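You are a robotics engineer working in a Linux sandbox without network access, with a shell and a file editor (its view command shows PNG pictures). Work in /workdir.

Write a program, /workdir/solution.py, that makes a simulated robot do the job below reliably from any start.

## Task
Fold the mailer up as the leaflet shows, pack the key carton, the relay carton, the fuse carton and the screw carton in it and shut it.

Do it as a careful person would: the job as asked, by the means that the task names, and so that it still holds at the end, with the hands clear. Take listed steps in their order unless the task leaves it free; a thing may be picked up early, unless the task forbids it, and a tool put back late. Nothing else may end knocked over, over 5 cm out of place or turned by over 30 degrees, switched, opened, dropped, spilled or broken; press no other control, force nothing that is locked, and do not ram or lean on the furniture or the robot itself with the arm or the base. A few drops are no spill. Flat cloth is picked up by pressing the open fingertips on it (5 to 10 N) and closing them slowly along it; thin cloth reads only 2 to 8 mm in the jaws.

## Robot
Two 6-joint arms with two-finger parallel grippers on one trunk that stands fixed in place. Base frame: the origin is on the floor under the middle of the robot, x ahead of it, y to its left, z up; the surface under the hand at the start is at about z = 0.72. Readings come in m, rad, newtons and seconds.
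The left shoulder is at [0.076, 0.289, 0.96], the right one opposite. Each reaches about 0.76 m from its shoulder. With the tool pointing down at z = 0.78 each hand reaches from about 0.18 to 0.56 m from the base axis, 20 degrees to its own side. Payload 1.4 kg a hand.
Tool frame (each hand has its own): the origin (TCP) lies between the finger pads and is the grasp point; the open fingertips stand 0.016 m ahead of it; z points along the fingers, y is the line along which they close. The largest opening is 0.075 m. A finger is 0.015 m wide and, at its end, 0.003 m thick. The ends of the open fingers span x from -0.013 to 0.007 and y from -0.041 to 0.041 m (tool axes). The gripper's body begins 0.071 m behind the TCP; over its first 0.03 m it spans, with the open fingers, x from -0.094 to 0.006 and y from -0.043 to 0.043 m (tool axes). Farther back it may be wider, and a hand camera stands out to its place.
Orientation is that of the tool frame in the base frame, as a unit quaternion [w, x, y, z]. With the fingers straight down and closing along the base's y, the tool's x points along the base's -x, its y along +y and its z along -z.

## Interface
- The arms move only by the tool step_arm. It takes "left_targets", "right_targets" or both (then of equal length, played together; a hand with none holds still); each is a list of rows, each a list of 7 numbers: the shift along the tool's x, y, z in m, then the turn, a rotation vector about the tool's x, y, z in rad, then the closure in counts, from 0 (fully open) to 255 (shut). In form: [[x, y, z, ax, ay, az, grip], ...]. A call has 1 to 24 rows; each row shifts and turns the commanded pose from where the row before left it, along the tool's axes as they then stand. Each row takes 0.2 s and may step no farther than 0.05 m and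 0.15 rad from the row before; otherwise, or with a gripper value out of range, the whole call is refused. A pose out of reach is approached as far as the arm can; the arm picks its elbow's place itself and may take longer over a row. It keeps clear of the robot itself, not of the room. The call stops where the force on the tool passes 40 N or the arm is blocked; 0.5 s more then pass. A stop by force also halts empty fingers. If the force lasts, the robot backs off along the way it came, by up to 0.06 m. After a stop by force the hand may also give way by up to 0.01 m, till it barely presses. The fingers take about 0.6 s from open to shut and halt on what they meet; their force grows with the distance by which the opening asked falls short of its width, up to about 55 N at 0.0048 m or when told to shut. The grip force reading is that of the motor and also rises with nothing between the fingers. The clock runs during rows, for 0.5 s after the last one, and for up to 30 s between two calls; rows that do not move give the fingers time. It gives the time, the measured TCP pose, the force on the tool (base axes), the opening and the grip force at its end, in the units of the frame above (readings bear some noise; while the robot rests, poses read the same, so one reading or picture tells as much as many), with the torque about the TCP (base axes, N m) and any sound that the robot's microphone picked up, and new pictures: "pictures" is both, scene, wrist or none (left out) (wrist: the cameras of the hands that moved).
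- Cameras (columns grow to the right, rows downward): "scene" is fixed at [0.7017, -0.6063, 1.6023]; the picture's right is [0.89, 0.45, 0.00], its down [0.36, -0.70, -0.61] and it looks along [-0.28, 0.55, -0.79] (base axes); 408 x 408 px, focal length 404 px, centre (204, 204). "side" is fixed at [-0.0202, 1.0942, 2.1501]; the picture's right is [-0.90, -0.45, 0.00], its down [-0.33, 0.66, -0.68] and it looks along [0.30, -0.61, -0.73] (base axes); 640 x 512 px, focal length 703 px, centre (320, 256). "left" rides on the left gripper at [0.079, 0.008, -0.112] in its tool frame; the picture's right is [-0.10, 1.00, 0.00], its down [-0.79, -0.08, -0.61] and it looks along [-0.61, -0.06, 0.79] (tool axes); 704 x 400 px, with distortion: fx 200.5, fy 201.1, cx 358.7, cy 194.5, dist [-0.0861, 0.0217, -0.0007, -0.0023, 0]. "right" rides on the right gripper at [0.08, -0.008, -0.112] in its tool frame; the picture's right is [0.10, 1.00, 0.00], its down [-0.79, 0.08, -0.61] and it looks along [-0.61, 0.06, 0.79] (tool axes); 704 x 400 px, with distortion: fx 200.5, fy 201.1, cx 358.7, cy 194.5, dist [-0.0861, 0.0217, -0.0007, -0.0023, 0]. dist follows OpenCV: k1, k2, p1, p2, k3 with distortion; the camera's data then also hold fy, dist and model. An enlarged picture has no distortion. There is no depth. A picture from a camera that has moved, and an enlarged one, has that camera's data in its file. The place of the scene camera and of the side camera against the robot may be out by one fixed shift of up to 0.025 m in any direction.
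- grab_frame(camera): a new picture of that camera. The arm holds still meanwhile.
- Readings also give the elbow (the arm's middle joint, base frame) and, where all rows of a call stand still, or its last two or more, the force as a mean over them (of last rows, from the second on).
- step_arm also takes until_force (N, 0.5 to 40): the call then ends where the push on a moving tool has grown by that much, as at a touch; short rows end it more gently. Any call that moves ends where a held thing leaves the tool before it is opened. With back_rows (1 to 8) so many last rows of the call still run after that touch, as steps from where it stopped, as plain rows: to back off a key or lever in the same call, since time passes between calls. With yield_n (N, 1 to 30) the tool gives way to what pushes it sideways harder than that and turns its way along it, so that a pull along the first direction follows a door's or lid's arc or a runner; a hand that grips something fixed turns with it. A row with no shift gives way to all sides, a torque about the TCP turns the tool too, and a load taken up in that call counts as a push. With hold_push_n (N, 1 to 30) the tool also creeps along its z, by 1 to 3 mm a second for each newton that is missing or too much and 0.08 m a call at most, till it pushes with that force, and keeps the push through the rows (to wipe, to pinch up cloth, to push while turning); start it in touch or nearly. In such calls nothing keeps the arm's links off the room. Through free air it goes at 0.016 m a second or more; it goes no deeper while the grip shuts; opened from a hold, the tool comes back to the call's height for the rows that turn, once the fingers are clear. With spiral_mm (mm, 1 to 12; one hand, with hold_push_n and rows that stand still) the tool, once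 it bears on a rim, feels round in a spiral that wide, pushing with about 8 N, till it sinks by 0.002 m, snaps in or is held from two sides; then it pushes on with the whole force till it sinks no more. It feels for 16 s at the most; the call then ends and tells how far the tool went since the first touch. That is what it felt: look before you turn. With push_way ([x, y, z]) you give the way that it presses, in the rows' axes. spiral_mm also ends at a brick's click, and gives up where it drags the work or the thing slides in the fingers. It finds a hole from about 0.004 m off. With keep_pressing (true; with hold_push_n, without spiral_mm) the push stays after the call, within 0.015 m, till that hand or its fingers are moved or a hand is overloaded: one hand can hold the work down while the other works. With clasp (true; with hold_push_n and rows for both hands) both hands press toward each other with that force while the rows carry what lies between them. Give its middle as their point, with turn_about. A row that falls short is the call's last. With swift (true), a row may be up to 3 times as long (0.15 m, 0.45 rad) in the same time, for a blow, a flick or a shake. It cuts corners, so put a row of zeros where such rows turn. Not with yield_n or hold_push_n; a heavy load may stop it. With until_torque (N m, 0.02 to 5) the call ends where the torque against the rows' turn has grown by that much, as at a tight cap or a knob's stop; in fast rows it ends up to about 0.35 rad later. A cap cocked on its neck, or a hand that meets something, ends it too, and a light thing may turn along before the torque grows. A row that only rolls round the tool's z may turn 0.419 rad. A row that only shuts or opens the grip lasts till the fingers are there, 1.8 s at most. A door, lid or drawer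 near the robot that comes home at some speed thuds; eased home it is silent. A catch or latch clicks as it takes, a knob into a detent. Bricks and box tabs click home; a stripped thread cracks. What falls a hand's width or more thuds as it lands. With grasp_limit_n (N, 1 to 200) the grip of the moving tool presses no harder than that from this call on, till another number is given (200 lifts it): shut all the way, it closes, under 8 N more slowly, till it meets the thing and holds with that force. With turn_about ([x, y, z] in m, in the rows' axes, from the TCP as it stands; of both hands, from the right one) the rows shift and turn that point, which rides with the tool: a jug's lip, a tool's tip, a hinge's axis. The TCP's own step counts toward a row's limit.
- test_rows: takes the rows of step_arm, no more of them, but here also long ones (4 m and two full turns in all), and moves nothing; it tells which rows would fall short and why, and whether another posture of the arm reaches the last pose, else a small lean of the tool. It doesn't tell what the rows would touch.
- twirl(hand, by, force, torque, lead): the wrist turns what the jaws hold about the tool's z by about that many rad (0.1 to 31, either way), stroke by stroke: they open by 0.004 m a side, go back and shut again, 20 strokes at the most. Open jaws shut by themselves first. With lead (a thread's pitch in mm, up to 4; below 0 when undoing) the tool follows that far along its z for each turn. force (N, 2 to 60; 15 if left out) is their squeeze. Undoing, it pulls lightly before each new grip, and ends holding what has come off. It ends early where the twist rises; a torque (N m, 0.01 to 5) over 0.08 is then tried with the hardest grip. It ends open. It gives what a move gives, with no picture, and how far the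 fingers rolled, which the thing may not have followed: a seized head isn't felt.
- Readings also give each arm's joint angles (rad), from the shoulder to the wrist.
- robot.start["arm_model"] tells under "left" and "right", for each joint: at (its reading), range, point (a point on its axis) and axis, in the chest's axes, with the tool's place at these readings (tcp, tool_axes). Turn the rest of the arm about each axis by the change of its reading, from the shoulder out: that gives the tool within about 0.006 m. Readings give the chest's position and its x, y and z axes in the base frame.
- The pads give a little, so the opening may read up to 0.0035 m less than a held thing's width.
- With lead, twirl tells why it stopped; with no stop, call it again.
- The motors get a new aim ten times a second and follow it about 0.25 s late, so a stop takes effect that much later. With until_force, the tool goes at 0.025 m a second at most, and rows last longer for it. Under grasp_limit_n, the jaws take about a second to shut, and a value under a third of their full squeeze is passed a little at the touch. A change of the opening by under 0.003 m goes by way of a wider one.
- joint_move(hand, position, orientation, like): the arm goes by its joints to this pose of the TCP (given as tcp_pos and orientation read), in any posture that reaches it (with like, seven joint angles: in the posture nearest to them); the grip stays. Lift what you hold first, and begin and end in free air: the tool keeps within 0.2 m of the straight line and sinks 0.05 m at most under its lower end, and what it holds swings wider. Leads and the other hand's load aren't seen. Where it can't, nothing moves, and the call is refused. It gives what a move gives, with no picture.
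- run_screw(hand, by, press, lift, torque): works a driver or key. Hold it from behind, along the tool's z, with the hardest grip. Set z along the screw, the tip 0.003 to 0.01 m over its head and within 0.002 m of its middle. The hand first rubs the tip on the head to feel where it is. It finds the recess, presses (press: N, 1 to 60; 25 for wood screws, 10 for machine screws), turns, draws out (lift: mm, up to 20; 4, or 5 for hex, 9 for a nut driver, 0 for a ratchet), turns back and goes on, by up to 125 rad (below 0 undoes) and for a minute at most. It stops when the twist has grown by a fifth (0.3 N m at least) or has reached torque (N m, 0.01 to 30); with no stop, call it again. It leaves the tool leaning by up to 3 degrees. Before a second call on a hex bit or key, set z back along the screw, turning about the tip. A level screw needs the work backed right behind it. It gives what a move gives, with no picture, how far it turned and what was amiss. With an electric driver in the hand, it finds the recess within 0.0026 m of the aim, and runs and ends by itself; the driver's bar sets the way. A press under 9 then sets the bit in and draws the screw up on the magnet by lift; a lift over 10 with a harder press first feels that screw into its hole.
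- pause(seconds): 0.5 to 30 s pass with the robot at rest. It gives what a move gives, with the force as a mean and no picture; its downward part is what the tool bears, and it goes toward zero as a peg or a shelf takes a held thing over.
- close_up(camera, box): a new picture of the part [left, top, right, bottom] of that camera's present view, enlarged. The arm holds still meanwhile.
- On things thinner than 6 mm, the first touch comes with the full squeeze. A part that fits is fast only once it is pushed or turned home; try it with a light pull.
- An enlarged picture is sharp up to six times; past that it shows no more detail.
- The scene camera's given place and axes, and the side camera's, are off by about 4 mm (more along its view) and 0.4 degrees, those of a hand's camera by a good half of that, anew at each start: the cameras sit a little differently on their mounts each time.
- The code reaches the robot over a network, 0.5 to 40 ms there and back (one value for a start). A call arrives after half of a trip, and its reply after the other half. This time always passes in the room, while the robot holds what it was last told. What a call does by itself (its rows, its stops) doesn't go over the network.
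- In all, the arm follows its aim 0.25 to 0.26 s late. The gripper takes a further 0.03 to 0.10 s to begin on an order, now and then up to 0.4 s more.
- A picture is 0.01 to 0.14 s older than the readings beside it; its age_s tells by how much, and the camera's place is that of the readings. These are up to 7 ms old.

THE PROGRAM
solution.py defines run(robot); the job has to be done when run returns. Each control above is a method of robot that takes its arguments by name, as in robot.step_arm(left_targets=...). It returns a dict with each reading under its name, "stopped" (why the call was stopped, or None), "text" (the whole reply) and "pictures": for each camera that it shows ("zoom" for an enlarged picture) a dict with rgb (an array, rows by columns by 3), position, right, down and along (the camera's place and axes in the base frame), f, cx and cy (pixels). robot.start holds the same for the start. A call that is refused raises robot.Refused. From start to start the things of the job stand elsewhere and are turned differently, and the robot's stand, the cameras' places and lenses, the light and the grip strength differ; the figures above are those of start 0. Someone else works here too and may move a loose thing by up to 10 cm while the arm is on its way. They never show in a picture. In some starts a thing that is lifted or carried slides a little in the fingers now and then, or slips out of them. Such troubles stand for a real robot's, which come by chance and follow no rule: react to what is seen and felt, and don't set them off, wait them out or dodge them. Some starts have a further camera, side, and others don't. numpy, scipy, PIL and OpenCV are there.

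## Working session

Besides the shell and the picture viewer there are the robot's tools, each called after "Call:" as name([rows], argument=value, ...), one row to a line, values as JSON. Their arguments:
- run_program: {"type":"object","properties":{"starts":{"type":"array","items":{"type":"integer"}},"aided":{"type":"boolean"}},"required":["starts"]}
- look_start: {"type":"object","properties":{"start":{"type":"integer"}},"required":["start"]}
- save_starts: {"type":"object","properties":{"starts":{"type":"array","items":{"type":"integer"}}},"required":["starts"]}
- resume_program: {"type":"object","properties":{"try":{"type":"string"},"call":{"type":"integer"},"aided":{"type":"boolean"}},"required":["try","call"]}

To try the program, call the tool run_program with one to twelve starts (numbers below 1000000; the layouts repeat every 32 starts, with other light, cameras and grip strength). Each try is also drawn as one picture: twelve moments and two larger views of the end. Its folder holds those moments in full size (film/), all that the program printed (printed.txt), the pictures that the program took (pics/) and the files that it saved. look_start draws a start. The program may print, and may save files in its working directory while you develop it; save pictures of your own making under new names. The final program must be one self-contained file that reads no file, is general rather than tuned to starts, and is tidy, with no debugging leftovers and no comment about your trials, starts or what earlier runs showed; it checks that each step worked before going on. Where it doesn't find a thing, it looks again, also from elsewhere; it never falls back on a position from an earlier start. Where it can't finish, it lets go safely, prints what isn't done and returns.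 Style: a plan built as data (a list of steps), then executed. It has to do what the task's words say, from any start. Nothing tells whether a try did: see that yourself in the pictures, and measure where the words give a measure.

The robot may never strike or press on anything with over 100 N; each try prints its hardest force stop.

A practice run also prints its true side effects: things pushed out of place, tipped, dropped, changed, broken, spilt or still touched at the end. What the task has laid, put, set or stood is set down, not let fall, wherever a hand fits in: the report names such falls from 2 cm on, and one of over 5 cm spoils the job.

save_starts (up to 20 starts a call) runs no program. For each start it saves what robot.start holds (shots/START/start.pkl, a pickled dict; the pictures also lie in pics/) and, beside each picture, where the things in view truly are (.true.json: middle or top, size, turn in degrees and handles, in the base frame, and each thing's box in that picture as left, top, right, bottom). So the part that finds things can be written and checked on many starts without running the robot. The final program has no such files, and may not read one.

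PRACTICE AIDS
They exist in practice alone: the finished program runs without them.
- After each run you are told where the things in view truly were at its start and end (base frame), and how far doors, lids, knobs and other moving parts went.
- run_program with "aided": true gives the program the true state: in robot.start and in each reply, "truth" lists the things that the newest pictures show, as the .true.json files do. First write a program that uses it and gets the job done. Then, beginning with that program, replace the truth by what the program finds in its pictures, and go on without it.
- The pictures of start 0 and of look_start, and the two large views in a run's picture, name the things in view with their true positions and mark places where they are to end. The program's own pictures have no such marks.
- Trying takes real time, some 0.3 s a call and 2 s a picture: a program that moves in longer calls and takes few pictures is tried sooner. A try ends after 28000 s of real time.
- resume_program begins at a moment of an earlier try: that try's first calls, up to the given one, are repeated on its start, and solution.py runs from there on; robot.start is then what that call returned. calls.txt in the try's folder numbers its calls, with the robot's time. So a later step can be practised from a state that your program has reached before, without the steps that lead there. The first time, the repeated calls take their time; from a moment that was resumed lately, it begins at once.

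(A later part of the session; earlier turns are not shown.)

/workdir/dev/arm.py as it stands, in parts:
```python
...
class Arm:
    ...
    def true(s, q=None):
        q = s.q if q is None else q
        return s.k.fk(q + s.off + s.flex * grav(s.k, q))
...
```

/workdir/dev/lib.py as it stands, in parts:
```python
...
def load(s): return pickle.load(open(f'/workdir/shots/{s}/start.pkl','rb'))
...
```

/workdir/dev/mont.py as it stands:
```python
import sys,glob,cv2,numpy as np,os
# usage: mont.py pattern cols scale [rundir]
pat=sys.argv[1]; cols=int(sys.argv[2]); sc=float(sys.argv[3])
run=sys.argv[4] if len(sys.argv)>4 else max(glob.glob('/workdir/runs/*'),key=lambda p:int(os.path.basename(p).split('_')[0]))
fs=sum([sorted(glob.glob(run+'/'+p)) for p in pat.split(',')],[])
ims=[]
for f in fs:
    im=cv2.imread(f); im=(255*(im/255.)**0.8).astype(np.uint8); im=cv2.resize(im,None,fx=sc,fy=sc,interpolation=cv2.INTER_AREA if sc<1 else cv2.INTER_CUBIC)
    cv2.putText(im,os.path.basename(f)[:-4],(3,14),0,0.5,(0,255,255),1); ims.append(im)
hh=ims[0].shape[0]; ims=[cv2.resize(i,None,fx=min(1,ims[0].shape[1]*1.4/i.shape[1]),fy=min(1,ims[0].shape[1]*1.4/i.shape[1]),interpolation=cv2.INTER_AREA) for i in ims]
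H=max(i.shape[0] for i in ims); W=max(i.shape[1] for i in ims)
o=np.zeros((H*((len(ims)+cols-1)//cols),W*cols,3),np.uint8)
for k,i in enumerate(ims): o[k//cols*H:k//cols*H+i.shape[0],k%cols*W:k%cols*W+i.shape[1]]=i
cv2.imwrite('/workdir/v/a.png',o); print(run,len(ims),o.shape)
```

```bash
cd /workdir; cat dev/ops.py; cat dev/show.sh; cat runs/043_start28/solution.py
```

```text
from lib import *
def G(x,h,path,**k): return x.go(**{'L' if h=='left' else 'R':path},**k)
def pinch_lift(x,h,p,out,R0,tx=1,end=-25,tag='',pic=None):
    """p: near finger; out: heading from near finger to the free edge"""
    R=lambda t: turn((-sin(out),cos(out),0),t)@R0
    sy=np.sign(R0[:2,1]@[cos(out),sin(out)]); t=(tx,-39*sy,16)
    G(x,h,to((*p,40),R(3),opening=75,tip=t),tag=tag+'pre')
    G(x,h,[to((*p,8),speed=10),to((*p,2),push=(0,0,-2),speed=3),to((*p,2),push=(0,0,-2))],tag='low')
    G(x,h,to((*p,2),push=(0,0,-20)),speed=4,tag='press',wait=2)
    G(x,h,to((*p,2),push=(0,0,-20),opening=0),tag='pinch',wait=1,grasp_limit_n=11)
    t=(tx,-36.5*sy,16)
    G(x,h,to((*p,2),R(-3),push=(0,0,-20),tip=t),spin=.008,tag='roll')
    G(x,h,to((*p,2),R(end),push=(0,0,-20),tip=t),spin=.04,tag='roll')
    if pic: x.wz(pic+'a',h)
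    G(x,h,to((*p,3),push=(0,0,-10),opening=75),tag='open',wait=3,grasp_limit_n=200)
    G(x,h,to((*p,50)),tag='up')
    if pic: x.wz(pic+'b',h)
def hold(x,h,p,R,f=20,tip=TIP):
    G(x,h,[to((*p,90),R,opening=0,tip=tip),to((*p,15),speed=20),to((*p,2),push=(0,0,-2),speed=4),to((*p,2),push=(0,0,-2)),to((*p,2),push=(0,0,-f))],tag='hold',wait=2)
def on(panel,p,**ang): return apply(panel_frames({k.replace('_',' '):v for k,v in ang.items()})[panel],p)
def resume(robot,f,n=None):
    x=X(robot,'/workdir/runs/'+f if n is None else glob.glob(f'/workdir/runs/{f}*/c{n}.st')[0])
    for a in x.arms.values():
        if not hasattr(a,'torque'): a.torque=np.zeros(3)
    return x
N=leaning(0,0,90)
def ori(side,front=0,hd=0): return turn((0,0,1),hd)@turn((0,1,0),side)@turn((1,0,0),front)@N
def retruth(x,off=(-4,0),dyaw=1):
    m=x.th['mailer']; x.M=flat_frame(*np.array(m['centre'][:2])*1e3,m['yaw']-dyaw)@flat_frame(-off[0],-off[1],0,0)

FLIP=np.diag([-1.,1,1]); FY=np.diag([1.,-1,1])
def mir(w):
    w=dict(w)
    if w['p'] is not None: w['p']=FLIP@np.array(w['p'],float)
    if w['R'] is not None: w['R']=FLIP@w['R']@FY
    if w['tip'] is not None: w['tip']=FY@np.array(w['tip'],float)
    w['push']=FLIP@w['push']; return w
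def A(x,s,W=None,O=None,tag='',**k):
    """W: working hand, O: other hand, both written for s=+1 (right works)"""
    f=lambda P: None if P is None else [w if s>0 else mir(w) for w in (P if isinstance(P,list) else [P])]
    if not x.go(*((f(O),f(W)) if s>0 else (f(W),f(O))),tag=tag,**k):
        x.zoom('zz',(0,30,40),80); raise Trouble('stopped')
HN={1:'right',-1:'left'}
def holdpath(p,R,f=20,z=90,tip=TIP): return [to((*p,z),R,opening=0,tip=tip),to((*p,15),speed=20),to((*p,2),push=(0,0,-2),speed=4),to((*p,2),push=(0,0,-2)),to((*p,2),push=(0,0,-f))]
def unhold(x,s,z=90):
    p=x.tip(HN[-s],x.arms[HN[-s]].aim)*(s,1,1); return [to(p),to((p[0],p[1],z),speed=25)]
def ang(x,n): 
    n={'front':'front wall','back':'back wall','tuck':'tuck flap'}.get(n,n)
    return x.th['mailer '+n]['now']
def pinch(x,s,p,out,R0,tx=1,end=-25,near=36.5):
    R=lambda t: turn((-sin(out),cos(out),0),t)@R0
    sy=np.sign(R0[:2,1]@[cos(out),sin(out)]); D=(0,0,-20)
    A(x,s,[to((*p,40),R(3),opening=75,tip=(tx,-39*sy,16)),to((*p,8),speed=10),to((*p,2),push=(0,0,-2),speed=3),to((*p,2),push=(0,0,-2)),to((*p,2),push=D)],tag='press',wait=2)
    A(x,s,to((*p,2),push=D,opening=0),tag='pinch',wait=1,grasp_limit_n=11)
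    t=(tx,-near*sy,16)
    A(x,s,to((*p,2),R(-3),push=D,tip=t),spin=.008,tag='roll')
    A(x,s,to((*p,2),R(end),push=D,tip=t),spin=.04,tag='roll')
    A(x,s,to((*p,3),push=(0,0,-10),opening=75),tag='open',wait=3,grasp_limit_n=200)
    A(x,s,to((*p,50)),tag='up')
def Rw(rho,lean=55,hd=-20): return turn((1,0,0),rho)@turn((0,0,1),hd)@turn((0,1,0),lean)@N
I=np.interp
def pic(x,s,name,box=(200,40,520,280)): x.wz(name,HN[s],box)
def back_ear(x,s,w0,tag='b'):
    def ear(e,f=1.5,r=38,h=33):
        T=panel_frames({'back':w0+15*cos(e)*(e>=0)*(f>0)*(1 if e<90 else 1.4),'right back ear':e})['right back ear']
        p=apply(T,(100+r,61.5+h,-4)); p[2]=max(p[2],12)
        return to(p,ori(I(e,(30,90,155),(50,40,0)),I(e,(30,90,155),(0,25,35))),push=T[:3,2]*f,tip=TIP,opening=0)
    p=ear(-20,0)['p']
    A(x,s,[to((180,p[1]-10,70),ori(50,5),tip=TIP,opening=0),to((175,p[1],p[2]),speed=15),to(p,speed=5)],tag='pre'); pic(x,s,tag+'0')
    A(x,s,[ear(e) for e in(0,25,50,70,90,110,130,150,165)],speed=8,tag='165'); pic(x,s,tag+'1')
    A(x,s,[ear(e,0) for e in(130,105,80,60)]+[to((140,20,100))],speed=15,tag='back'); pic(x,s,tag+'2')
def front_ear(x,s,w0,tag='f'):
    def ear(e,f=1.5,off=5):
        T=panel_frames({'front':w0+12*cos(e)*(f>0),'right front ear':e})['right front ear']
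        return to(apply(T,(136,-61.5-36,-off)),leaning(0,0,np.clip(e,35,100)),push=T[:3,2]*f,tip=TIP,opening=0)
    p=ear(0,0,35)['p']
    A(x,s,[to((p[0],p[1],100),leaning(0,0,35),tip=TIP,opening=0),to(p,speed=15)],tag='pre'); pic(x,s,tag+'0')
    A(x,s,[ear(e) for e in(0,25,50,70,90,110,130,150,165)],speed=8,tag='165'); pic(x,s,tag+'1')
    A(x,s,[ear(e,0) for e in(130,105,80,60)]+[to((135,-20,100))],speed=15,tag='back'); pic(x,s,tag+'2')
def nudge_front(x,s,w):
    P=lambda a,f=0: to(on('front',(80,-61.5-46,-5),front=a),leaning(0,0,35),push=(0,f,0),tip=TIP,opening=0)
    p=P(w-20)['p']
    A(x,s,[to((p[0],p[1],95),leaning(0,0,35)),to(p,speed=15),P(w),P(80,1),P(92,3)],speed=6,tag='nudge',wait=2)
    A(x,s,[P(75),P(60),to((110,-95,100),speed=20)],speed=10,tag='off')
def ear_grip(x,s,w,rel=35,tag='g'):
    def P(a,up=0,f=0,**k):
        R=ori(0,rel-(90-a)); p=on('right back ear',(140,96.5,1.4),back=a,right_back_ear=90)
        return to(p-R[:,2]*up,R,push=(0,0,-f),tip=(0,0,0),**k)
    A(x,s,[P(w,70,opening=50),P(w,0,speed=12)],tag='over',wait=2); pic(x,s,tag+'0')
    A(x,s,P(w,0,opening=0),tag='grip',grasp_limit_n=200,wait=3)
    A(x,s,[P(a,0,I(a,(w,70),(1,4))) for a in np.linspace(w,90,7)]+[P(91,0,15)],speed=8,spin=.08,tag='pull',wait=2); pic(x,s,tag+'1')
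def ear_grip(x,s,w,tag='g'):
    def P(a,up=0,f=0,**k):
        R=ori(0,I(a,(w,90),(10,33))); p=on('right back ear',(136,94.5,1.4),back=a,right_back_ear=90)
        return to(p-R[:,2]*up,R,push=np.array((0,-f,0))*(a<88)+(0,0,-15*(a>90)-f*(a>60)),tip=(0,0,8),**k)
    A(x,s,P(w,70,opening=50),holdpath((-65,-33),leaning(12,15,0),z=110),tag='over',wait=2)
    A(x,s,P(w,0,speed=12),tag='over',wait=2); pic(x,s,tag+'0')
    A(x,s,P(w,0,opening=0),tag='grip',grasp_limit_n=14,wait=2)
    A(x,s,[P(a,0,I(a,(w,70),(1,3))) for a in np.linspace(w,90,7)]+[P(91)],speed=8,spin=.08,tag='pull',wait=2); pic(x,s,tag+'1')
    A(x,s,P(91),unhold(x,s,110)+[to((-200,-30,110),N)],grasp_limit_n=200,tag='firm')
def earP(a,phi,up=0,f=0,**k):
    R=ori(0,phi); p=on('right back ear',(138,94.5,1.4),back=a,right_back_ear=90)
    return to(p-R[:,2]*up,R,push=(0,0,-f),tip=(0,0,8),**k)
def ear_take(x,s,w,phi):
    A(x,s,[earP(w,phi+12,65,opening=45),earP(w,phi,0,speed=12)],tag='over',wait=2)
    A(x,s,earP(w,phi,opening=0),tag='grip',wait=2)
def ear_turn(x,s,w,w1,phi,f=4):
    A(x,s,[earP(a,phi+a-w,0,f) for a in np.linspace(w,w1,5)],speed=8,spin=.06,tag='turn',wait=2)
def e1(a,r,f=1.2,P=1): 
    T=panel_frames({'right outer':a})['right outer']
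    return to(apply(T,(103.2+r,-12,-3)),ori(I(a,(10,90),(50,20)),I(a,(0,60),(15,28))),push=T[:3,2]*f-T[:3,0]*P)
def raise_side(x,s):
    A(x,s,[to((255,-12,70),ori(50,15),opening=0,tip=TIP),to((248,-12,15)),to((246,-12,2),speed=5),to((224,-12,2),push=(-1,0,0),speed=3)],tag='edge')
    A(x,s,[e1(a,r) for a,r in((8,121),(20,119),(35,117))],speed=10,tag='35')
    A(x,s,[e1(a,115) for a in(50,65,80,92)],speed=15,tag='92')
def e2(a,r=46,f=2.5,gap=0,side=None):
    T=panel_frames({'right outer':90,'right top':a/2,'right inner':a/2})['right inner']
    return to(apply(T,(173.2+r,-12,0)),ori(I(a,(0,90,140),(20,15,0)) if side is None else side,28),push=T[:3,2]*f,opening=gap,tip=(1,gap/2+I(a,(60,110),(3,0)),16))
def e3(t,i,r,f=2.5,gap=0,side=0,drag=0):
    T=panel_frames({'right outer':90,'right top':t,'right inner':i})['right inner']
    return to(apply(T,(173.2+r,-12,0)),ori(side,28),push=T[:3,2]*f+T[:3,0]*drag,opening=gap,tip=(1,gap/2,16))
def e3(t,i,r,f=2.5,gap=0,side=0,drag=0,off=0):
    T=panel_frames({'right outer':90,'right top':t,'right inner':i})['right inner']
    return to(apply(T,(173.2+r,-12,-off)),ori(side,28),push=T[:3,2]*f+T[:3,0]*drag,opening=gap,tip=(1,gap/2,16))
def TM(x): m=x.th['mailer']; return flat_frame(*np.array(m['centre'][:2])*1e3,m['yaw'])
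def anchor(x): x.D=x.M@inv(TM(x))
def follow(x): x.M=x.D@TM(x)
def here(x,s): return x.tip(HN[s],x.arms[HN[s]].aim)*(s,1,1)
def front_wall(x,s,tag='a'):
    A(x,s,to((50,-60,100),leaning(0,0,180)),to((-190,20,130),N),tag='to')
    pinch(x,s,(40,-53),-90,leaning(0,0,180),end=-36,near=34)
    A(x,s,to((60,-134,40),leaning(12,90,180),tip=(1,37.5,16)),holdpath((-65,25),leaning(32,15,90)),tag='hold',wait=2)
    A(x,s,to((60,-130,4),speed=8),tag='low'); pic(x,s,tag+'0')
    def arc(a,f=3.5,rad=0,lean=12):
        P=np.array([-63*cos(a)+2,63*sin(a)-12]) if a<=90 else np.array([-50*cos(a)-1.4*sin(a),1.4+50*sin(a)-1.4*cos(a)])
        return to((60,-61.5+P[0],P[1]),push=(0,f*sin(a)+rad*cos(a),f*cos(a)-rad*sin(a)))
    A(x,s,[arc(15,0,5),arc(25,3,4),arc(35,3,3),arc(45,3.5,2),arc(55),arc(65)],speed=5,tag='65')
    A(x,s,[arc(a,I(a,(90,170),(4,8))) for a in(80,90,105,120,135,150,165,176)],speed=8,tag='176',wait=2); pic(x,s,tag+'1')
    A(x,s,[arc(a,0) for a in(160,140,120,100,80)]+[to((60,-95,49)),to((60,-95,110))],speed=15,tag='back'); pic(x,s,tag+'2')
def back_wall(x,s,tag='b'):
    A(x,s,[to((150,-20,140),N,tip=TIP),to((150,100,120),leaning(25,90,90))],unhold(x,-s*-1)+[to((-130,0,130),ori(-15))],tag='off')
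    pinch(x,s,(82,197),0,leaning(25,90,90),tx=6,end=-28)
    A(x,s,to((165,190,50),Rw(0),tip=(1,-39,16),opening=75),holdpath((-88,-36),ori(-30,10,0)),tag='hold',wait=2)
    A(x,s,[to((165,190,30)),to((160,190,3),speed=6)],tag='down',wait=2)
    A(x,s,[to((97,190,3),push=(-1,0,0),speed=3)],tag='in')
    def b(th,f=1.5,X=97): return to(on('back',(X,190,-2),back=th),Rw(th*.55,55+th/10,min(0,-20+th/5)),push=(0,-f*sin(th),f*cos(th)))
    A(x,s,[b(a) for a in(10,20,30,45,60,75,90,100)],speed=12,tag='100'); x.zoom(tag+'0',(0,60,60),80)
    A(x,s,[b(a,0) for a in(90,75,60,45,38)]+[to(on('back',(190,190,-8),back=38))],speed=25,tag='back'); x.zoom(tag+'1',(0,60,60),80)
def ears(x,s,wb,wf,tag):
    back_ear(x,s,wb,tag+'b'); front_ear(x,s,wf,tag+'f')
def fix(x,s,tag=''):
    v=x.look(HN[s])[0]; T,info,n=fit_flat(v,x.M); M=v.pose@T; d=untwist(inv(x.M)@M); tip=x.tip(HN[s])
    x.p('    fix',tag,n,'at tip',np.round(apply(inv(x.M)@M,tip)-tip,1),np.round(np.degrees(d[3:]),1),x.angles()); 
    if n>80: x.M=M
    x.save()
def pinch(x,s,p,out,R0,tx=1,end=-25,near=36.5,help=6,P=11,slow=.02):
    R=lambda t: turn((-sin(out),cos(out),0),t)@R0
    sy=np.sign(R0[:2,1]@[cos(out),sin(out)]); u=np.array([cos(out),sin(out),0]); D=np.array((0,0,-22.)); M=x.M
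    A(x,s,to((*p,45),R(3),opening=75,tip=(tx,-39*sy,16)),tag='over',wait=2); fix(x,s)
    q=np.array((*p,2.))+u*14-(0,0,1)
    A(x,s,[to(q+(0,0,7),R(4.5),tip=(tx,-25*sy,16),speed=10),to(q,push=(0,0,-2),speed=3),to(q,push=(0,0,-2)),to(q,push=D)],tag='press',wait=2)
    A(x,s,to(q,push=D-u*help/2,opening=0),tag='pinch',wait=1,grasp_limit_n=P)
    t=(tx,-near*sy,16)
    A(x,s,to((*p,2),R(-3),push=D-u*help,tip=t),spin=slow,tag='roll')
    A(x,s,to((*p,2),R(end),push=D-u*help,tip=t),spin=.04,tag='roll')
    A(x,s,to((*p,3),push=(0,0,-10),opening=75),tag='open',wait=3,grasp_limit_n=200)
    A(x,s,[to(np.array((*p,20))+u*3,speed=12),to((*p,60),R(0))],tag='up'); x.M=M
def meas(x,s,tag=''):
    a=x.arms[HN[s]]; v=x.look(HN[s])[0]; T,info,n=fit_flat(v,x.M); H=inv(T)@inv(a.mount); g=a.gap/2
    x.p('    meas',tag,n,np.round(apply(H,[(1,-g,16),(1,g,16)]),1).tolist(),'model',np.round(apply(inv(x.M)@a.pose(),[(1,-g,16),(1,g,16)]),1).tolist(),x.angles())
def pinch(x,s,p,out,R0,tx=1,end=-25,near=36.5,help=7,P=11,slow=.025,tilt=2.6,F=21):
    R=lambda t: turn((-sin(out),cos(out),0),t)@R0
    sy=np.sign(R0[:2,1]@[cos(out),sin(out)]); u=np.array([cos(out),sin(out),0]); D=np.array((0,0,-F))-u*help; M=x.M
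    A(x,s,to((*p,35),R(tilt),opening=75,tip=(tx,-39*sy,16)),tag='over',wait=2); fix(x,s)
    A(x,s,[to((*p,9),speed=10),to((*p,2.5),push=(0,0,-1),speed=3),to((*p,2.5),push=(0,0,-5)),to((*p,2),push=(0,0,-12)),to((*p,2),push=D)],tag='press',wait=2); meas(x,s)
    A(x,s,to((*p,2),push=D,opening=0),tag='pinch',wait=1,grasp_limit_n=P); meas(x,s)
    t=(tx,-near*sy,16)
    A(x,s,to((*p,2),R(-3),push=D,tip=t),spin=slow,tag='roll')
    A(x,s,to((*p,2),R(end),push=D,tip=t),spin=.04,tag='roll')
    A(x,s,to((*p,3),push=(0,0,-10),opening=75),tag='open',wait=3,grasp_limit_n=200)
    A(x,s,[to(np.array((*p,20))+u*3,speed=12),to((*p,60),R(0))],tag='up'); x.M=M
def pinch(x,s,p,out,R0,tx=1,end=-25,near=36.5,help=6,P=11,tilt=1.6,F=20,gap=75):
    """p: where the near finger's inner face goes"""
    R=lambda t: turn((-sin(out),cos(out),0),t)@R0
    sy=np.sign(R0[:2,1]@[cos(out),sin(out)]); u=np.array([cos(out),sin(out),0]); D=np.array((0,0,-F))-u*help; M=x.M; p=np.array(p)-1.5*u[:2]
    A(x,s,to((*p,35),R(tilt),opening=gap,tip=(tx,-(gap/2+1.5)*sy,16)),tag='over',wait=2); fix(x,s)
    A(x,s,[to((*p,9),speed=10),to((*p,2.5),push=(0,0,-1),speed=3),to((*p,2.5),push=(0,0,-5)),to((*p,2),push=(0,0,-12)),to((*p,2),push=D)],tag='press',wait=2); meas(x,s)
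    A(x,s,to((*p,2),push=D,opening=0),tag='pinch',wait=1,grasp_limit_n=P); meas(x,s)
    t=(tx,-(near+(gap-75)/2)*sy,16)
    A(x,s,to((*p,2),R(-.5),push=D,tip=t),spin=.006,tag='roll')
    A(x,s,to((*p,2),R(end),push=D,tip=t),spin=.04,tag='roll')
    A(x,s,to((*p,3),push=(0,0,-10),opening=75),tag='open',wait=3,grasp_limit_n=200)
    A(x,s,[to(np.array((*p,20))+u*3,speed=12),to((*p,60),R(0))],tag='up'); x.M=M
#!/bin/bash
cd /workdir; n=$(ls runs | sort -n | tail -1 | cut -d_ -f1)
for r in runs/${n}_*; do echo "== $r"; cat $r/log.txt; grep -A12 Traceback $r/printed.txt | tail -8; done
[ -n "$1" ] && python3 dev/mont.py "$1" ${2:-3} ${3:-0.7} $(ls -d runs/${n}_start${4}* | head -1)
exit 0
import sys; sys.path.insert(0,'/workdir/dev')
from ops import *
def run(robot):
    x=X(robot); x.calib(); anchor(x)
    front_wall(x,1); follow(x)
    back_wall(x,1); follow(x)
    A(x,1,O=unhold(x,1,40)+holdpath((-70,-10),ori(-25,5),z=40),tag='hold')
    ears(x,1,40,86,'c'); follow(x)
    A(x,-1,[to(here(x,-1)),to((70,-10,110)),to((150,0,120),ori(20))],tag='off')
    A(x,-1,O=[to((-50,0,110))]+holdpath((-35,0),ori(-15,5),z=110),tag='hold')
    ears(x,-1,38,80,'d'); follow(x)
    nudge_front(x,-1,76)
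    A(x,-1,to((130,0,130),N),unhold(x,-1,110)+[to((-160,0,110),N)],tag='off'); x.zoom('e0',(0,30,40),70); follow(x)
    pinch(x,1,(161,0),0,N,end=-33)
    A(x,1,to((150,0,130),ori(0,10))); pic(x,1,'e1')
```

```bash
cd /workdir; for n in 034 035 036 037 038 039 040 041 042; do echo "=== $n"; tail -n +3 runs/${n}_start28/solution.py | cut -c1-260; cut -c1-170 runs/${n}_start28/log.txt | tail -14; done
```

```text
=== 034
def run(robot):
    x=resume(robot,'033',135); s=-1
    nudge_front(x,s,64)
    A(x,s,to((130,0,130),N),unhold(x,s,110)+[to((-160,0,110),N)],tag='off'); x.zoom('z0',(0,30,40),70)
    pinch(x,1,(161,0),0,N,end=-33)
    A(x,1,to((260,0,70),ori(50,15),opening=0,tip=TIP)); pic(x,1,'z1')
    ear_grip(x,-1,28,tag='z2'); x.zoom('z3',(0,30,40),70); pic(x,1,'z4')
    s=1
    def e1(a,r,f=1.2,P=1): 
        T=panel_frames({'right outer':a})['right outer']
        return to(apply(T,(103.2+r,-5,-3)),ori(I(a,(10,90),(50,20)),I(a,(0,60),(15,30))),push=T[:3,2]*f-T[:3,0]*P)
    A(x,s,[to((248,-5,15)),to((246,-5,2),speed=5),to((224,-5,2),push=(-1,0,0),speed=3)],tag='edge'); pic(x,s,'z5')
    A(x,s,[e1(a,r) for a,r in((8,121),(20,119),(35,117))],speed=10,tag='35'); pic(x,s,'z6')
    A(x,s,[e1(a,115) for a in(50,65,80,92)],speed=15,tag='92'); pic(x,s,'z7'); x.zoom('z8',(0,30,40),70)
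#137 nudge L[-84,-67,58] e[-4,-1,10] F[-3,-5,6] 
#138 off L[-109,-96,99] e[1,-1,-1] F[1,1,0] 
#139 off L[-133,0,129] e[-3,0,-1] F[-1,-2,0] R[161,0,110] e[1,0,0] F[-1,-1,1] 
    z0 lbe=89 lfe=86 rbe=88 rfe=88 M[-4,1,1],1,0
#141 press R[163,0,1] e[2,0,-1] F[-3,0,22] 
#142 pinch R[165,0,1] e[4,0,-1] F[-1,0,22] gap66.4 
#143 roll R[165,0,2] e[4,0,0] F[1,0,19] gap66.2 
#144 roll R[162,-1,-1] e[1,-1,-3] F[2,-2,18] gap63.0 
#145 open R[167,-2,3] e[6,-2,0] F[2,-2,7] 
#146 up R[163,1,51] e[2,1,1] F[1,0,-1] 
#147  R[261,-1,70] e[1,-1,0] F[-2,-1,2] 
    z1 F=80 lbe=89 lfe=86 rfe=88 riw=9 rwt=1 M[-4,1,2],1,0
#149 over L[-126,20,138] e[0,0,0] F[0,-1,-1] !!room[0.62 1.13 0.6  1.53 1.5  0.67]  | left hand out of reach, approached as far as the arm can: row 1 (row 1: joint 4 at i
    zz lbe=89 lfe=86 rfe=88 riw=9 rwt=1 M[-4,1,2],1,0
=== 035
def run(robot):
    x=resume(robot,'034',148); A(x,1,to((200,-15,120),ori(0,28)))
    ear_grip(x,-1,28,tag='z2'); x.zoom('z3',(0,30,40),70); pic(x,1,'z4')
    s=1
    def e1(a,r,f=1.2,P=1): 
        T=panel_frames({'right outer':a})['right outer']
        return to(apply(T,(103.2+r,-5,-3)),ori(I(a,(10,90),(50,20)),I(a,(0,60),(15,30))),push=T[:3,2]*f-T[:3,0]*P)
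    A(x,s,[to((255,-5,70),ori(50,15)),to((248,-5,15)),to((246,-5,2),speed=5),to((224,-5,2),push=(-1,0,0),speed=3)],tag='edge'); pic(x,s,'z5')
    A(x,s,[e1(a,r) for a,r in((8,121),(20,119),(35,117))],speed=10,tag='35'); pic(x,s,'z6')
    A(x,s,[e1(a,115) for a in(50,65,80,92)],speed=15,tag='92'); pic(x,s,'z7'); x.zoom('z8',(0,30,40),70)
#149  R[200,-15,122] e[0,0,2] F[1,1,-1] 
#150 over L[-101,60,118] e[0,0,0] F[-2,-3,0] R[45,-21,5] e[0,0,0] F[1,-2,20]  | right hand out of reach, approached as far as the arm can: row 19 (row 19: the arm would m
    zz B=30 F=80 lbe=89 lfe=86 rbe=88 rfe=88 rwt=1 M[-4,1,1],1,0
=== 036
import re
def run(robot):
    x=resume(robot,'034',148); a=x.arms['right']
    for phi,fin in((15,90),(30,90),(45,90),(0,90),(10,180),(25,180)):
        o=f'{phi} {fin}: '
        for z in(-20,20,60,100,150):
            R=turn((0,0,1),-90)@leaning(phi,90,fin)
            T0=frame((420,-200,720+z),R)@frame(-TIP)
            v=untwist(inv(a.sent)@T0); rows=[[*(v[:3]/1e3),*v[3:],255]]
            d=R.T@np.array([-.008,0,0]); rows+=[[*map(float,d),0,0,0,255]]*23
            t=robot.test_rows(right_targets=[[float(q) for q in r] for r in rows])['text']
            m=re.search(r'row (\d+)[^;]*?: ([^;]*);',t)
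            if m:
                k=int(m.group(1)); X_=420-8*(k-1); cam=apply(frame((X_,-200,720+z),R)@frame(-TIP),(80,-8,-112))
                o+=f"z{z}: x{X_} cam{ints(cam[::2])} {m.group(2)[-12:]} | "
            else: o+=f'z{z}: ok | '
        x.p(o)
    x.p(t)
    A(x,1,to((200,-15,120),ori(0,0)))
    ear_grip(x,-1,28,tag='z2'); x.zoom('z3',(0,30,40),70); pic(x,1,'z4')
    s=1
    def e1(a,r,f=1.2,P=1): 
        T=panel_frames({'right outer':a})['right outer']
        return to(apply(T,(103.2+r,-5,-3)),ori(I(a,(10,90),(50,20)),I(a,(0,60),(15,28))),push=T[:3,2]*f-T[:3,0]*P)
    A(x,s,[to((255,-5,70),ori(50,15)),to((248,-5,15)),to((246,-5,2),speed=5),to((224,-5,2),push=(-1,0,0),speed=3)],tag='edge'); pic(x,s,'z5')
    A(x,s,[e1(a,r) for a,r in((8,121),(20,119),(35,117))],speed=10,tag='35'); pic(x,s,'z6')
    A(x,s,[e1(a,115) for a in(50,65,80,92)],speed=15,tag='92'); pic(x,s,'z7'); x.zoom('z8',(0,30,40),70)
    z20 B=30 F=80 lbe=89 lfe=86 rfe=88 rwt=1 M[-4,1,1],1,0
#154 grip L[-102,72,43] e[-2,-2,-5] F[1,0,0] gap2.6 
#155 pull L[-100,46,45] e[0,21,11] F[0,4,13] gap2.6 
    z21 F=80 lbe=90 lfe=86 rbe=88 rfe=88 rwt=1 M[-6,-1,1],2,0
#157 firm L[-100,45,44] e[0,20,11] F[-1,3,14] gap2.6 R[201,-31,110] e[1,-1,0] F[0,-1,-2] 
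    z3 B=58 lbe=90 lfe=86 rfe=88 riw=9 rwt=1 M[-5,-1,2],2,0
    z4 B=58 lbe=90 lfe=86 rfe=88 riw=9 rwt=1 M[-5,-1,2],2,0
#160 edge R[227,-5,3] e[3,0,1] F[4,2,-1] 
    z5 B=58 lbe=90 lfe=86 riw=12 rwt=2 M[-5,0,2],3,0
#162 35 R[199,-8,66] e[-2,-3,1] F[2,0,-1] 
    z6 B=58 lbe=91 lfe=86 low=1 rfe=88 riw=24 row=18 rwt=11 M[-6,-1,3],2,1
#164 92 R[105,-8,116] e[1,-3,0] F[2,0,-1] 
    z7 B=58 lbe=91 lfe=86 low=1 rfe=88 riw=19 row=78 rwt=8 M[-6,-2,3],2,1
    z8 B=58 lbe=91 lfe=86 low=1 rfe=88 riw=19 row=78 rwt=8 M[-6,-2,3],2,1
=== 037
def run(robot):
    x=resume(robot,'034',148); A(x,1,to((150,0,130),ori(0,10)),grasp_limit_n=200)
    ear_take(x,1,29,0); ear_turn(x,1,29,61,0); pic(x,-1,'z0')
    ear_take(x,-1,60,2); A(x,1,[earP(61,32,opening=45),earP(61,32),earP(61,32),earP(61,32,70,speed=15),to((220,-5,120))],tag='let go')
    ear_turn(x,-1,60,91,2); A(x,-1,earP(91,33,0,12),tag='press',wait=2); pic(x,1,'z1'); x.zoom('z2',(0,30,40),70)
    s=1; raise_side(x,s); pic(x,s,'z3')
    A(x,s,[e2(a) for a in(30,45,60)],speed=10,tag='60'); pic(x,s,'z4')
    A(x,s,[e2(a,gap=g) for a,g in((63,15),(66,30),(70,45),(75,62),(80,62),(95,62))],speed=5,tag='95'); pic(x,s,'z5')
    A(x,s,[e2(a,gap=g) for a,g in((110,58),(125,52),(140,43))],speed=5,tag='140'); pic(x,s,'z6')
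    A(x,s,[e2(a,gap=g) for a,g in((155,31),(170,19),(180,0))],speed=5,tag='180',wait=3); pic(x,s,'z7'); pic(x,-1,'z8')
    z2 B=92 F=80 lbe=91 lfe=86 riw=9 rlw=18 M[-4,3,2],-0,0
#161 edge R[224,-7,3] e[0,-2,1] F[3,1,0] 
#162 35 R[198,-6,66] e[-3,-1,1] F[2,0,0] 
#163 92 R[143,-6,109] e[39,-1,-7] F[11,-1,2] 
    z3 lbe=91 lfe=86 rfe=88 riw=21 rlw=19 row=56 rwt=9 M[-4,3,2],-0,0
#165 60 R[90,-13,81] e[29,-8,-14] F[0,1,0] 
    z4 lbe=93 lfe=86 rbe=88 rfe=88 riw=16 rlw=20 row=26 rwt=70 M[-13,3,1],-1,0
#167 95 R[59,-17,57] e[6,-12,-9] F[0,0,0] 
    z5 lbe=93 lfe=86 rbe=88 rfe=88 riw=11 row=26 rwt=38 M[-13,3,1],-1,0
#169 140 R[79,-15,26] e[13,-10,-7] F[1,-1,0] 
    z6 lbe=93 lfe=86 rbe=88 rfe=88 riw=11 row=26 rwt=38 M[-13,3,1],-1,0
#171 180 R[98,-3,19] e[3,2,1] F[-1,-1,1] gap2.2 
    z7 lbe=90 lfe=86 rbe=88 rfe=88 riw=11 row=23 rwt=37 M[-6,7,2],2,0
    z8 lbe=90 lfe=86 rbe=88 rfe=88 riw=11 row=23 rwt=37 M[-6,7,2],2,0
=== 038
def run(robot):
    x=resume(robot,'037',156); x.M=x.M@flat_frame(0,3,-1,0)
    A(x,-1,earP(60,2,0,8),tag='press')
    s=1; raise_side(x,s); pic(x,s,'z3')
    A(x,s,[e2(a) for a in(30,45,60)],speed=10,tag='60'); pic(x,s,'z4')
    ear_turn(x,-1,60,90,2,8); A(x,-1,earP(90,32,0,12),tag='press',wait=2); pic(x,1,'z4b'); x.zoom('z4c',(0,30,40),70)
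    A(x,s,[e2(a,gap=g) for a,g in((63,15),(66,30),(70,45),(75,62),(80,62),(95,62))],speed=5,tag='95'); pic(x,s,'z5')
    A(x,s,[e2(a,gap=g) for a,g in((110,58),(125,52),(140,43))],speed=5,tag='140'); pic(x,s,'z6')
    A(x,s,[e2(a,gap=g) for a,g in((155,31),(170,19),(180,0))],speed=5,tag='180',wait=3); pic(x,s,'z7'); pic(x,-1,'z8')
    z3 B=60 lbe=90 lfe=86 rfe=88 riw=19 row=78 rwt=8 M[-5,-1,2],-0,0
#162 60 R[60,-17,94] e[-1,-5,-1] F[2,-1,3] 
    z4 lbe=90 lfe=86 rbe=98 rfe=106 riw=30 row=93 rwt=25 M[-5,-1,1],-0,0
#164 turn L[-99,18,38] e[1,-5,4] F[0,-1,12] gap2.3 
#165 press L[-99,18,38] e[1,-6,4] F[0,-1,13] gap2.3 
    z4b lbe=90 lfe=86 rbe=94 rfe=91 riw=30 rlw=8 row=90 rwt=29 M[-5,-1,1],-0,0
    z4c lbe=90 lfe=86 rbe=94 rfe=91 riw=30 rlw=8 row=90 rwt=29 M[-5,-1,1],-0,0
#168 95 R[48,-16,67] e[-4,-4,0] F[-1,1,3] 
    z5 lbe=90 lfe=86 rbe=90 rfe=91 riw=59 row=90 rwt=38 M[-5,-1,1],-0,0
#170 140 R[72,-16,31] e[6,-4,-2] F[1,-1,3] 
    z6 lbe=90 lfe=86 rbe=90 rfe=89 riw=113 row=89 rwt=38 M[-5,-1,1],-0,0
#172 180 R[98,-14,25] e[3,-2,6] F[-1,-4,11] gap8.0 
    z7 lbe=90 lfe=86 rbe=90 rfe=90 riw=124 row=90 rwt=55 M[-4,-1,1],-0,0
    z8 lbe=90 lfe=86 rbe=90 rfe=90 riw=124 row=90 rwt=55 M[-4,-1,1],-0,0
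=== 039
def run(robot):
    x=resume(robot,'038',169); s=1
    A(x,s,[e3(38,55,30,2,55,15),e3(38,55,15,3,50,12)],speed=5,tag='near'); pic(x,s,'z1')
    A(x,s,[e3(60,50,14,7,45,10),e3(90,45,14,8,40,5)],speed=3,tag='top',wait=2); pic(x,s,'z2')
    A(x,s,[e3(90,52,25,5,38,0,2),e3(90,62,38,4,34,0,2)],speed=4,tag='150'); pic(x,s,'z3')
    A(x,s,[e3(90,72,44,3,24,0,2),e3(90,82,46,3,16,0,2)],speed=4,tag='172'); pic(x,s,'z4')
    A(x,s,[e3(90,90,46,0,0,0,4)],speed=4,tag='180',wait=3); pic(x,s,'z5')
    A(x,s,[e3(90,90,46,0,30,0,0)|dict(tip=(1,0,16))],speed=4,tag='open',wait=3); pic(x,s,'z6')
#170 near R[78,-15,74] e[-6,-3,4] F[-3,-1,1] 
    z1 lbe=90 lfe=86 rbe=89 rfe=88 riw=55 rlw=6 row=86 rwt=37 M[-5,-1,1],-0,0
#172 top R[83,-13,65] e[-2,-1,9] F[-3,-4,17] 
    z2 lbe=90 lfe=86 rbe=89 rfe=93 riw=82 rlw=13 row=82 rwt=33 M[-5,-1,1],-0,0
#174 150 R[78,-14,63] e[0,0,0] F[0,-1,3] STOP row 7 (right hand): the force on the tool passed its limit at 44 N (the reading
    zz lbe=90 lfe=86 rbe=89 rfe=89 riw=85 rlw=14 row=84 rwt=32 M[-5,0,2],-0,0
=== 040
def run(robot):
    x=resume(robot,'038',161); s=1; x.M=x.M@flat_frame(-2,0,0,0)
    A(x,s,[e3(5,10,35,1,0,25,0,4),e3(5,10,14,1,0,25,0,4)],speed=8,tag='down'); pic(x,s,'z0')
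    A(x,s,[e3(20,18,14,6,0,25,1,3),e3(45,20,14,7,0,25,1,3)],speed=3,tag='45',wait=2); pic(x,s,'z1')
    ear_turn(x,-1,60,90,2,8); A(x,-1,earP(90,32,0,12),tag='press',wait=2); pic(x,1,'z2')
    A(x,s,[e3(65,22,14,7,0,22,2,2),e3(90,22,14,8,0,18,3,1)],speed=3,tag='90',wait=2); pic(x,s,'z3')
    A(x,s,[e3(90,30,22,5,15,12,2),e3(90,45,32,4,30,5,2),e3(90,60,42,3,30,0,2)],speed=4,tag='150'); pic(x,s,'z4')
    A(x,s,[e3(90,72,44,3,24,0,2),e3(90,82,46,3,16,0,2)],speed=4,tag='172'); pic(x,s,'z5')
    A(x,s,[e3(90,90,46,0,0,0,4)],speed=4,tag='180',wait=3); pic(x,s,'z6')
    A(x,s,[e3(90,90,46,0,30,0,0)|dict(tip=(1,0,16))],speed=4,tag='open',wait=3); pic(x,s,'z7')
#162 down R[104,-15,86] e[0,-3,0] F[0,0,1] 
    z0 lbe=90 lfe=86 rbe=88 rfe=89 riw=15 row=88 rwt=5 M[-3,-1,2],-0,0
#164 45 R[81,-19,80] e[-7,-7,1] F[2,0,7] 
    z1 lbe=90 lfe=86 rbe=113 rfe=142 riw=21 row=101 rwt=13 M[-3,-2,1],-0,0
#166 turn L[-97,18,39] e[3,-6,4] F[1,0,9] gap2.1 
#167 press L[-99,18,38] e[1,-5,4] F[0,-1,13] gap2.1 
    z2 lbe=90 lfe=86 rbe=108 rfe=98 riw=23 rlw=8 row=91 rwt=44 M[-3,-2,1],-0,0
#169 90 R[85,-20,68] e[3,-8,7] F[8,-8,25] 
    z3 lbe=90 lfe=86 rbe=115 rfe=99 riw=46 rlw=8 row=91 rwt=47 M[-3,-2,1],-0,0
#171 150 R[55,-19,82] e[0,0,0] F[2,-1,6] STOP row 6 (right hand): the force on the tool passed its limit at 42 N (the reading
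    zz lbe=90 lfe=86 rbe=110 rfe=98 riw=39 rlw=8 row=91 rwt=47 M[-4,-2,1],-0,0
=== 041
def run(robot):
    x=resume(robot,'038',174); s=1
    x.zoom('z0',(95,58,60),20); x.zoom('z1',(95,-58,60),20); x.wz('z2','right',(320,110,400,210))
    A(x,-1,earP(90,32,0,0,opening=30),tag='open',wait=3)
    A(x,-1,[earP(90,32,70),to((-20,10,110),ori(25,25))],tag='away',wait=1)
    x.wz('z3','left'); x.zoom('z4',(95,58,60),20)
    x.p({k:v['now'] for k,v in x.th.items() if 'now' in v})
    x.p(x.cams.keys())
    z0 lbe=90 lfe=86 rbe=90 rfe=90 riw=124 row=90 rwt=55 M[-4,-1,1],-0,0
    z1 lbe=90 lfe=86 rbe=90 rfe=90 riw=124 row=90 rwt=55 M[-4,-1,1],-0,0
    z2 lbe=90 lfe=86 rbe=90 rfe=90 riw=124 row=90 rwt=55 M[-4,-1,1],-0,0
#178 open L[-106,12,25] e[-6,-11,-9] F[0,0,0] 
#179 away L[17,7,107] e[-3,-3,-3] F[-2,-1,0] 
    z3 B=91 F=82 lid=-4 rbe=90 rfe=90 riw=122 rlw=9 row=90 rwt=57 tuck=-1 M[-4,0,2],-0,0
    z4 B=91 F=82 lid=-4 rbe=90 rfe=90 riw=122 rlw=9 row=90 rwt=57 tuck=-1 M[-4,0,2],-0,0
{'mailer left front ear': 85.6, 'mailer left outer wall': 0.5, 'mailer left wall top': -0.0, 'mailer right front ear': 89.9, 'mailer front wall': 81.9, 'mailer right oute
dict_keys(['scene', 'side'])
=== 042
def run(robot):
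    x=resume(robot,'041',181); s=1; x.M=x.M@flat_frame(-2,0,0,0)
    A(x,-1,[to((30,-85,110),ori(10,0,-30),opening=0,tip=TIP),to((30,-85,45),speed=15),to((30,-68,45),push=(0,2,0),speed=4)],tag='front',wait=1)
    A(x,s,[e3(80,92,44,3,20,0,0)],speed=4,tag='loose',wait=2); pic(x,s,'z0')
    A(x,-1,[to((30,-63,45),push=(0,6,0),speed=4)],tag='front',wait=2);  pic(x,-1,'z1')
    A(x,s,[e3(85,75,30,3,28,0,0),e3(90,75,38,3,25,0,4),e3(90,82,46,3,18,0,6)],speed=4,tag='172',wait=2); pic(x,s,'z2')
    A(x,s,[e3(90,90,50,0,0,0,6)],speed=4,tag='180',wait=3); pic(x,s,'z3')
    A(x,s,[e3(90,90,46,0,30,0,0)|dict(tip=(1,-4,16))],speed=4,tag='open',wait=3); pic(x,s,'z4')
#182 front L[-33,-85,52] e[-3,-17,7] F[-2,-6,4] 
#183 loose R[96,-13,24] e[7,-1,2] F[-2,1,-1] 
    z0 B=82 F=91 lbe=89 lfe=86 rbe=90 rfe=90 riw=119 rlw=13 row=90 rwt=52 M[4,4,1],-2,0
#185 front L[-26,-33,53] e[4,30,8] F[-1,-2,1] 
    z1 B=82 F=91 lbe=89 lfe=86 rbe=90 rfe=90 riw=121 rlw=13 row=90 rwt=50 M[18,28,2],-14,0
#187 172 R[105,-18,14] e[17,-6,-5] F[3,0,8] 
    z2 B=82 F=91 lbe=89 lfe=85 rbe=90 rfe=90 riw=123 rlw=13 row=90 rwt=55 M[24,29,1],-16,0
#189 180 R[110,-7,15] e[15,5,1] F[5,3,2] gap9.1 
    z3 B=82 F=91 lbe=89 lfe=85 rbe=90 rfe=90 riw=122 rlw=13 row=90 rwt=58 M[17,35,4],-10,3
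#191 open R[108,-10,19] e[13,2,1] F[3,2,-2] 
    z4 B=81 F=89 lbe=89 lfe=85 low=1 rbe=91 rfe=90 riw=116 row=90 rwt=46 M[20,34,3],-12,1
```

View /workdir/start0/pics/000_side.png

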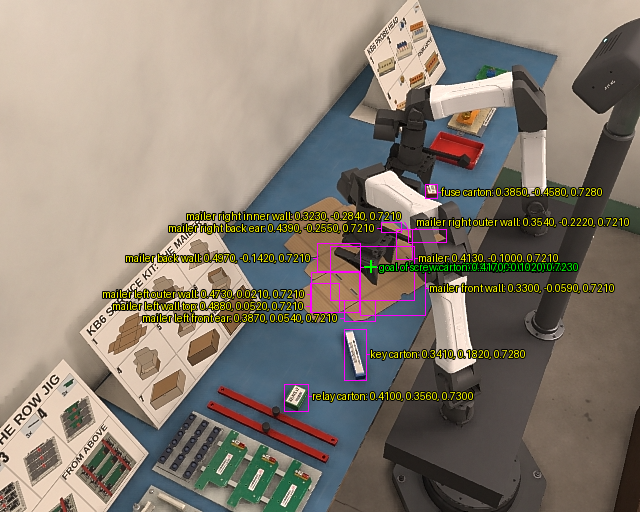

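```bash
cd /workdir; cat dev/mont.py; python3 dev/mont.py 'z*.png' 3 0.8 runs/041_start28; ls runs/041_start28 runs/038_start28; python3 - <<'E'
import json,glob
f=glob.glob('/workdir/shots/28/pics/*side.true.json')+glob.glob('/workdir/shots/28/pics/*scene.true.json')
for t in json.load(open(f[0]))['things'][:30]: print(t)
E
```

```text
import sys,glob,cv2,numpy as np,os
# usage: mont.py pattern cols scale [rundir]
pat=sys.argv[1]; cols=int(sys.argv[2]); sc=float(sys.argv[3])
run=sys.argv[4] if len(sys.argv)>4 else max(glob.glob('/workdir/runs/*'),key=lambda p:int(os.path.basename(p).split('_')[0]))
fs=sum([sorted(glob.glob(run+'/'+p)) for p in pat.split(',')],[])
ims=[]
for f in fs:
    im=cv2.imread(f); im=(255*(im/255.)**0.8).astype(np.uint8); im=cv2.resize(im,None,fx=sc,fy=sc,interpolation=cv2.INTER_AREA if sc<1 else cv2.INTER_CUBIC)
    cv2.putText(im,os.path.basename(f)[:-4],(3,14),0,0.5,(0,255,255),1); ims.append(im)
hh=ims[0].shape[0]; ims=[cv2.resize(i,None,fx=min(1,ims[0].shape[1]*1.4/i.shape[1]),fy=min(1,ims[0].shape[1]*1.4/i.shape[1]),interpolation=cv2.INTER_AREA) for i in ims]
H=max(i.shape[0] for i in ims); W=max(i.shape[1] for i in ims)
o=np.zeros((H*((len(ims)+cols-1)//cols),W*cols,3),np.uint8)
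for k,i in enumerate(ims): o[k//cols*H:k//cols*H+i.shape[0],k%cols*W:k%cols*W+i.shape[1]]=i
cv2.imwrite('/workdir/v/a.png',o); print(run,len(ims),o.shape)
runs/041_start28 5 (652, 1368, 3)
runs/038_start28:
c157.st
c158.st
c159.st
c160.st
c161.st
c162.st
c163.st
c164.st
c165.st
c166.st
c167.st
c168.st
c169.st
c170.st
c171.st
c172.st
c173.st
c174.st
calls.txt
film
film.png
full.txt
log.txt
pics
printed.txt
solution.py
z3.png
z4.png
z4b.png
z4c.png
z5.png
z6.png
z7.png
z8.png

runs/041_start28:
c175.st
c176.st
c177.st
c178.st
c179.st
c180.st
c181.st
calls.txt
film
film.png
full.txt
log.txt
pics
printed.txt
solution.py
z0.png
z1.png
z2.png
z3.png
z4.png
{'name': 'mailer', 'centre': [0.373, -0.12, 0.721], 'size': [0.206, 0.123, 0.003], 'yaw': -91.0, 'tilt': 0, 'foot_top_z': [0.72, 0.723], 'box': [335, 261, 386, 316]}
{'name': 'key carton', 'centre': [0.305, 0.154, 0.728], 'size': [0.138, 0.024, 0.016], 'yaw': -101.0, 'tilt': 0, 'foot_top_z': [0.72, 0.736], 'box': [313, 338, 362, 378]}
{'name': 'mailer inside', 'top': [0.377, -0.12, 0.723], 'size': [0.162, 0.096], 'yaw': -91.0}
{'name': 'relay carton', 'centre': [0.5, 0.094, 0.73], 'size': [0.05, 0.036, 0.021], 'yaw': -6.0, 'tilt': 0, 'foot_top_z': [0.72, 0.741], 'box': [277, 297, 301, 319]}
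{'name': 'fuse carton', 'centre': [0.466, -0.332, 0.728], 'size': [0.042, 0.03, 0.016], 'yaw': -17.0, 'tilt': 0, 'foot_top_z': [0.72, 0.736]}
{'name': 'screw carton', 'centre': [0.334, -0.416, 0.728], 'size': [0.046, 0.034, 0.016], 'yaw': -169.0, 'tilt': 0, 'foot_top_z': [0.72, 0.736], 'box': [433, 222, 452, 237]}
{'name': 'mailer left front ear', 'centre': [0.283, 0.009, 0.721], 'handles': [[0.288, 0.031, 0.721]], 'moves': 'turns', 'axis': [1.0, -0.02, 0.0], 'pivot': [0.281, -0.019, 0.721], 'now': -0.0, 'shut_open': [90.0, 0.0], 'box': [363, 316, 386, 337]}
{'name': 'mailer left outer wall', 'centre': [0.375, 0.015, 0.721], 'moves': 'turns', 'axis': [1.0, -0.02, 0.0], 'pivot': [0.375, -0.017, 0.721], 'now': 0.0, 'shut_open': [90.0, 0.0], 'box': [319, 295, 373, 332]}
{'name': 'mailer left wall top', 'centre': [0.376, 0.05, 0.721], 'moves': 'turns', 'axis': [1.0, -0.02, 0.0], 'pivot': [0.376, 0.046, 0.721], 'now': 0.0, 'shut_open': [90.0, 0.0], 'box': [320, 310, 358, 332]}
{'name': 'mailer right front ear', 'centre': [0.28, -0.246, 0.721], 'handles': [[0.283, -0.268, 0.721]], 'moves': 'turns', 'axis': [-1.0, 0.02, 0.0], 'pivot': [0.278, -0.218, 0.721], 'now': -0.0, 'shut_open': [90.0, 0.0], 'box': [420, 262, 440, 281]}
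{'name': 'mailer front wall', 'centre': [0.28, -0.119, 0.721], 'moves': 'turns', 'axis': [0.02, 1.0, 0.0], 'pivot': [0.312, -0.119, 0.721], 'now': 0.0, 'shut_open': [90.0, 0.0], 'box': [374, 274, 435, 321]}
{'name': 'mailer right outer wall', 'centre': [0.371, -0.255, 0.721], 'moves': 'turns', 'axis': [-1.0, 0.02, 0.0], 'pivot': [0.372, -0.223, 0.721], 'now': 0.0, 'shut_open': [90.0, 0.0]}
{'name': 'mailer left inner wall', 'centre': [0.376, 0.084, 0.721], 'handles': [[0.377, 0.107, 0.721]], 'moves': 'turns', 'axis': [1.0, -0.02, 0.0], 'pivot': [0.376, 0.053, 0.721], 'now': 0.0, 'shut_open': [90.0, 0.0], 'box': [306, 311, 357, 347]}
{'name': 'mailer right wall top', 'centre': [0.371, -0.29, 0.721], 'moves': 'turns', 'axis': [-1.0, 0.02, 0.0], 'pivot': [0.371, -0.286, 0.721], 'now': 0.0, 'shut_open': [90.0, 0.0]}
{'name': 'mailer right inner wall', 'centre': [0.37, -0.324, 0.721], 'handles': [[0.37, -0.347, 0.721]], 'moves': 'turns', 'axis': [-1.0, 0.02, 0.0], 'pivot': [0.371, -0.293, 0.721], 'now': 0.0, 'shut_open': [90.0, 0.0], 'box': [428, 240, 438, 257]}
{'name': 'mailer right back ear', 'centre': [0.463, -0.249, 0.721], 'handles': [[0.459, -0.271, 0.721]], 'moves': 'turns', 'axis': [-1.0, 0.02, 0.0], 'pivot': [0.465, -0.221, 0.721], 'now': 0.0, 'shut_open': [90.0, 0.0]}
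```

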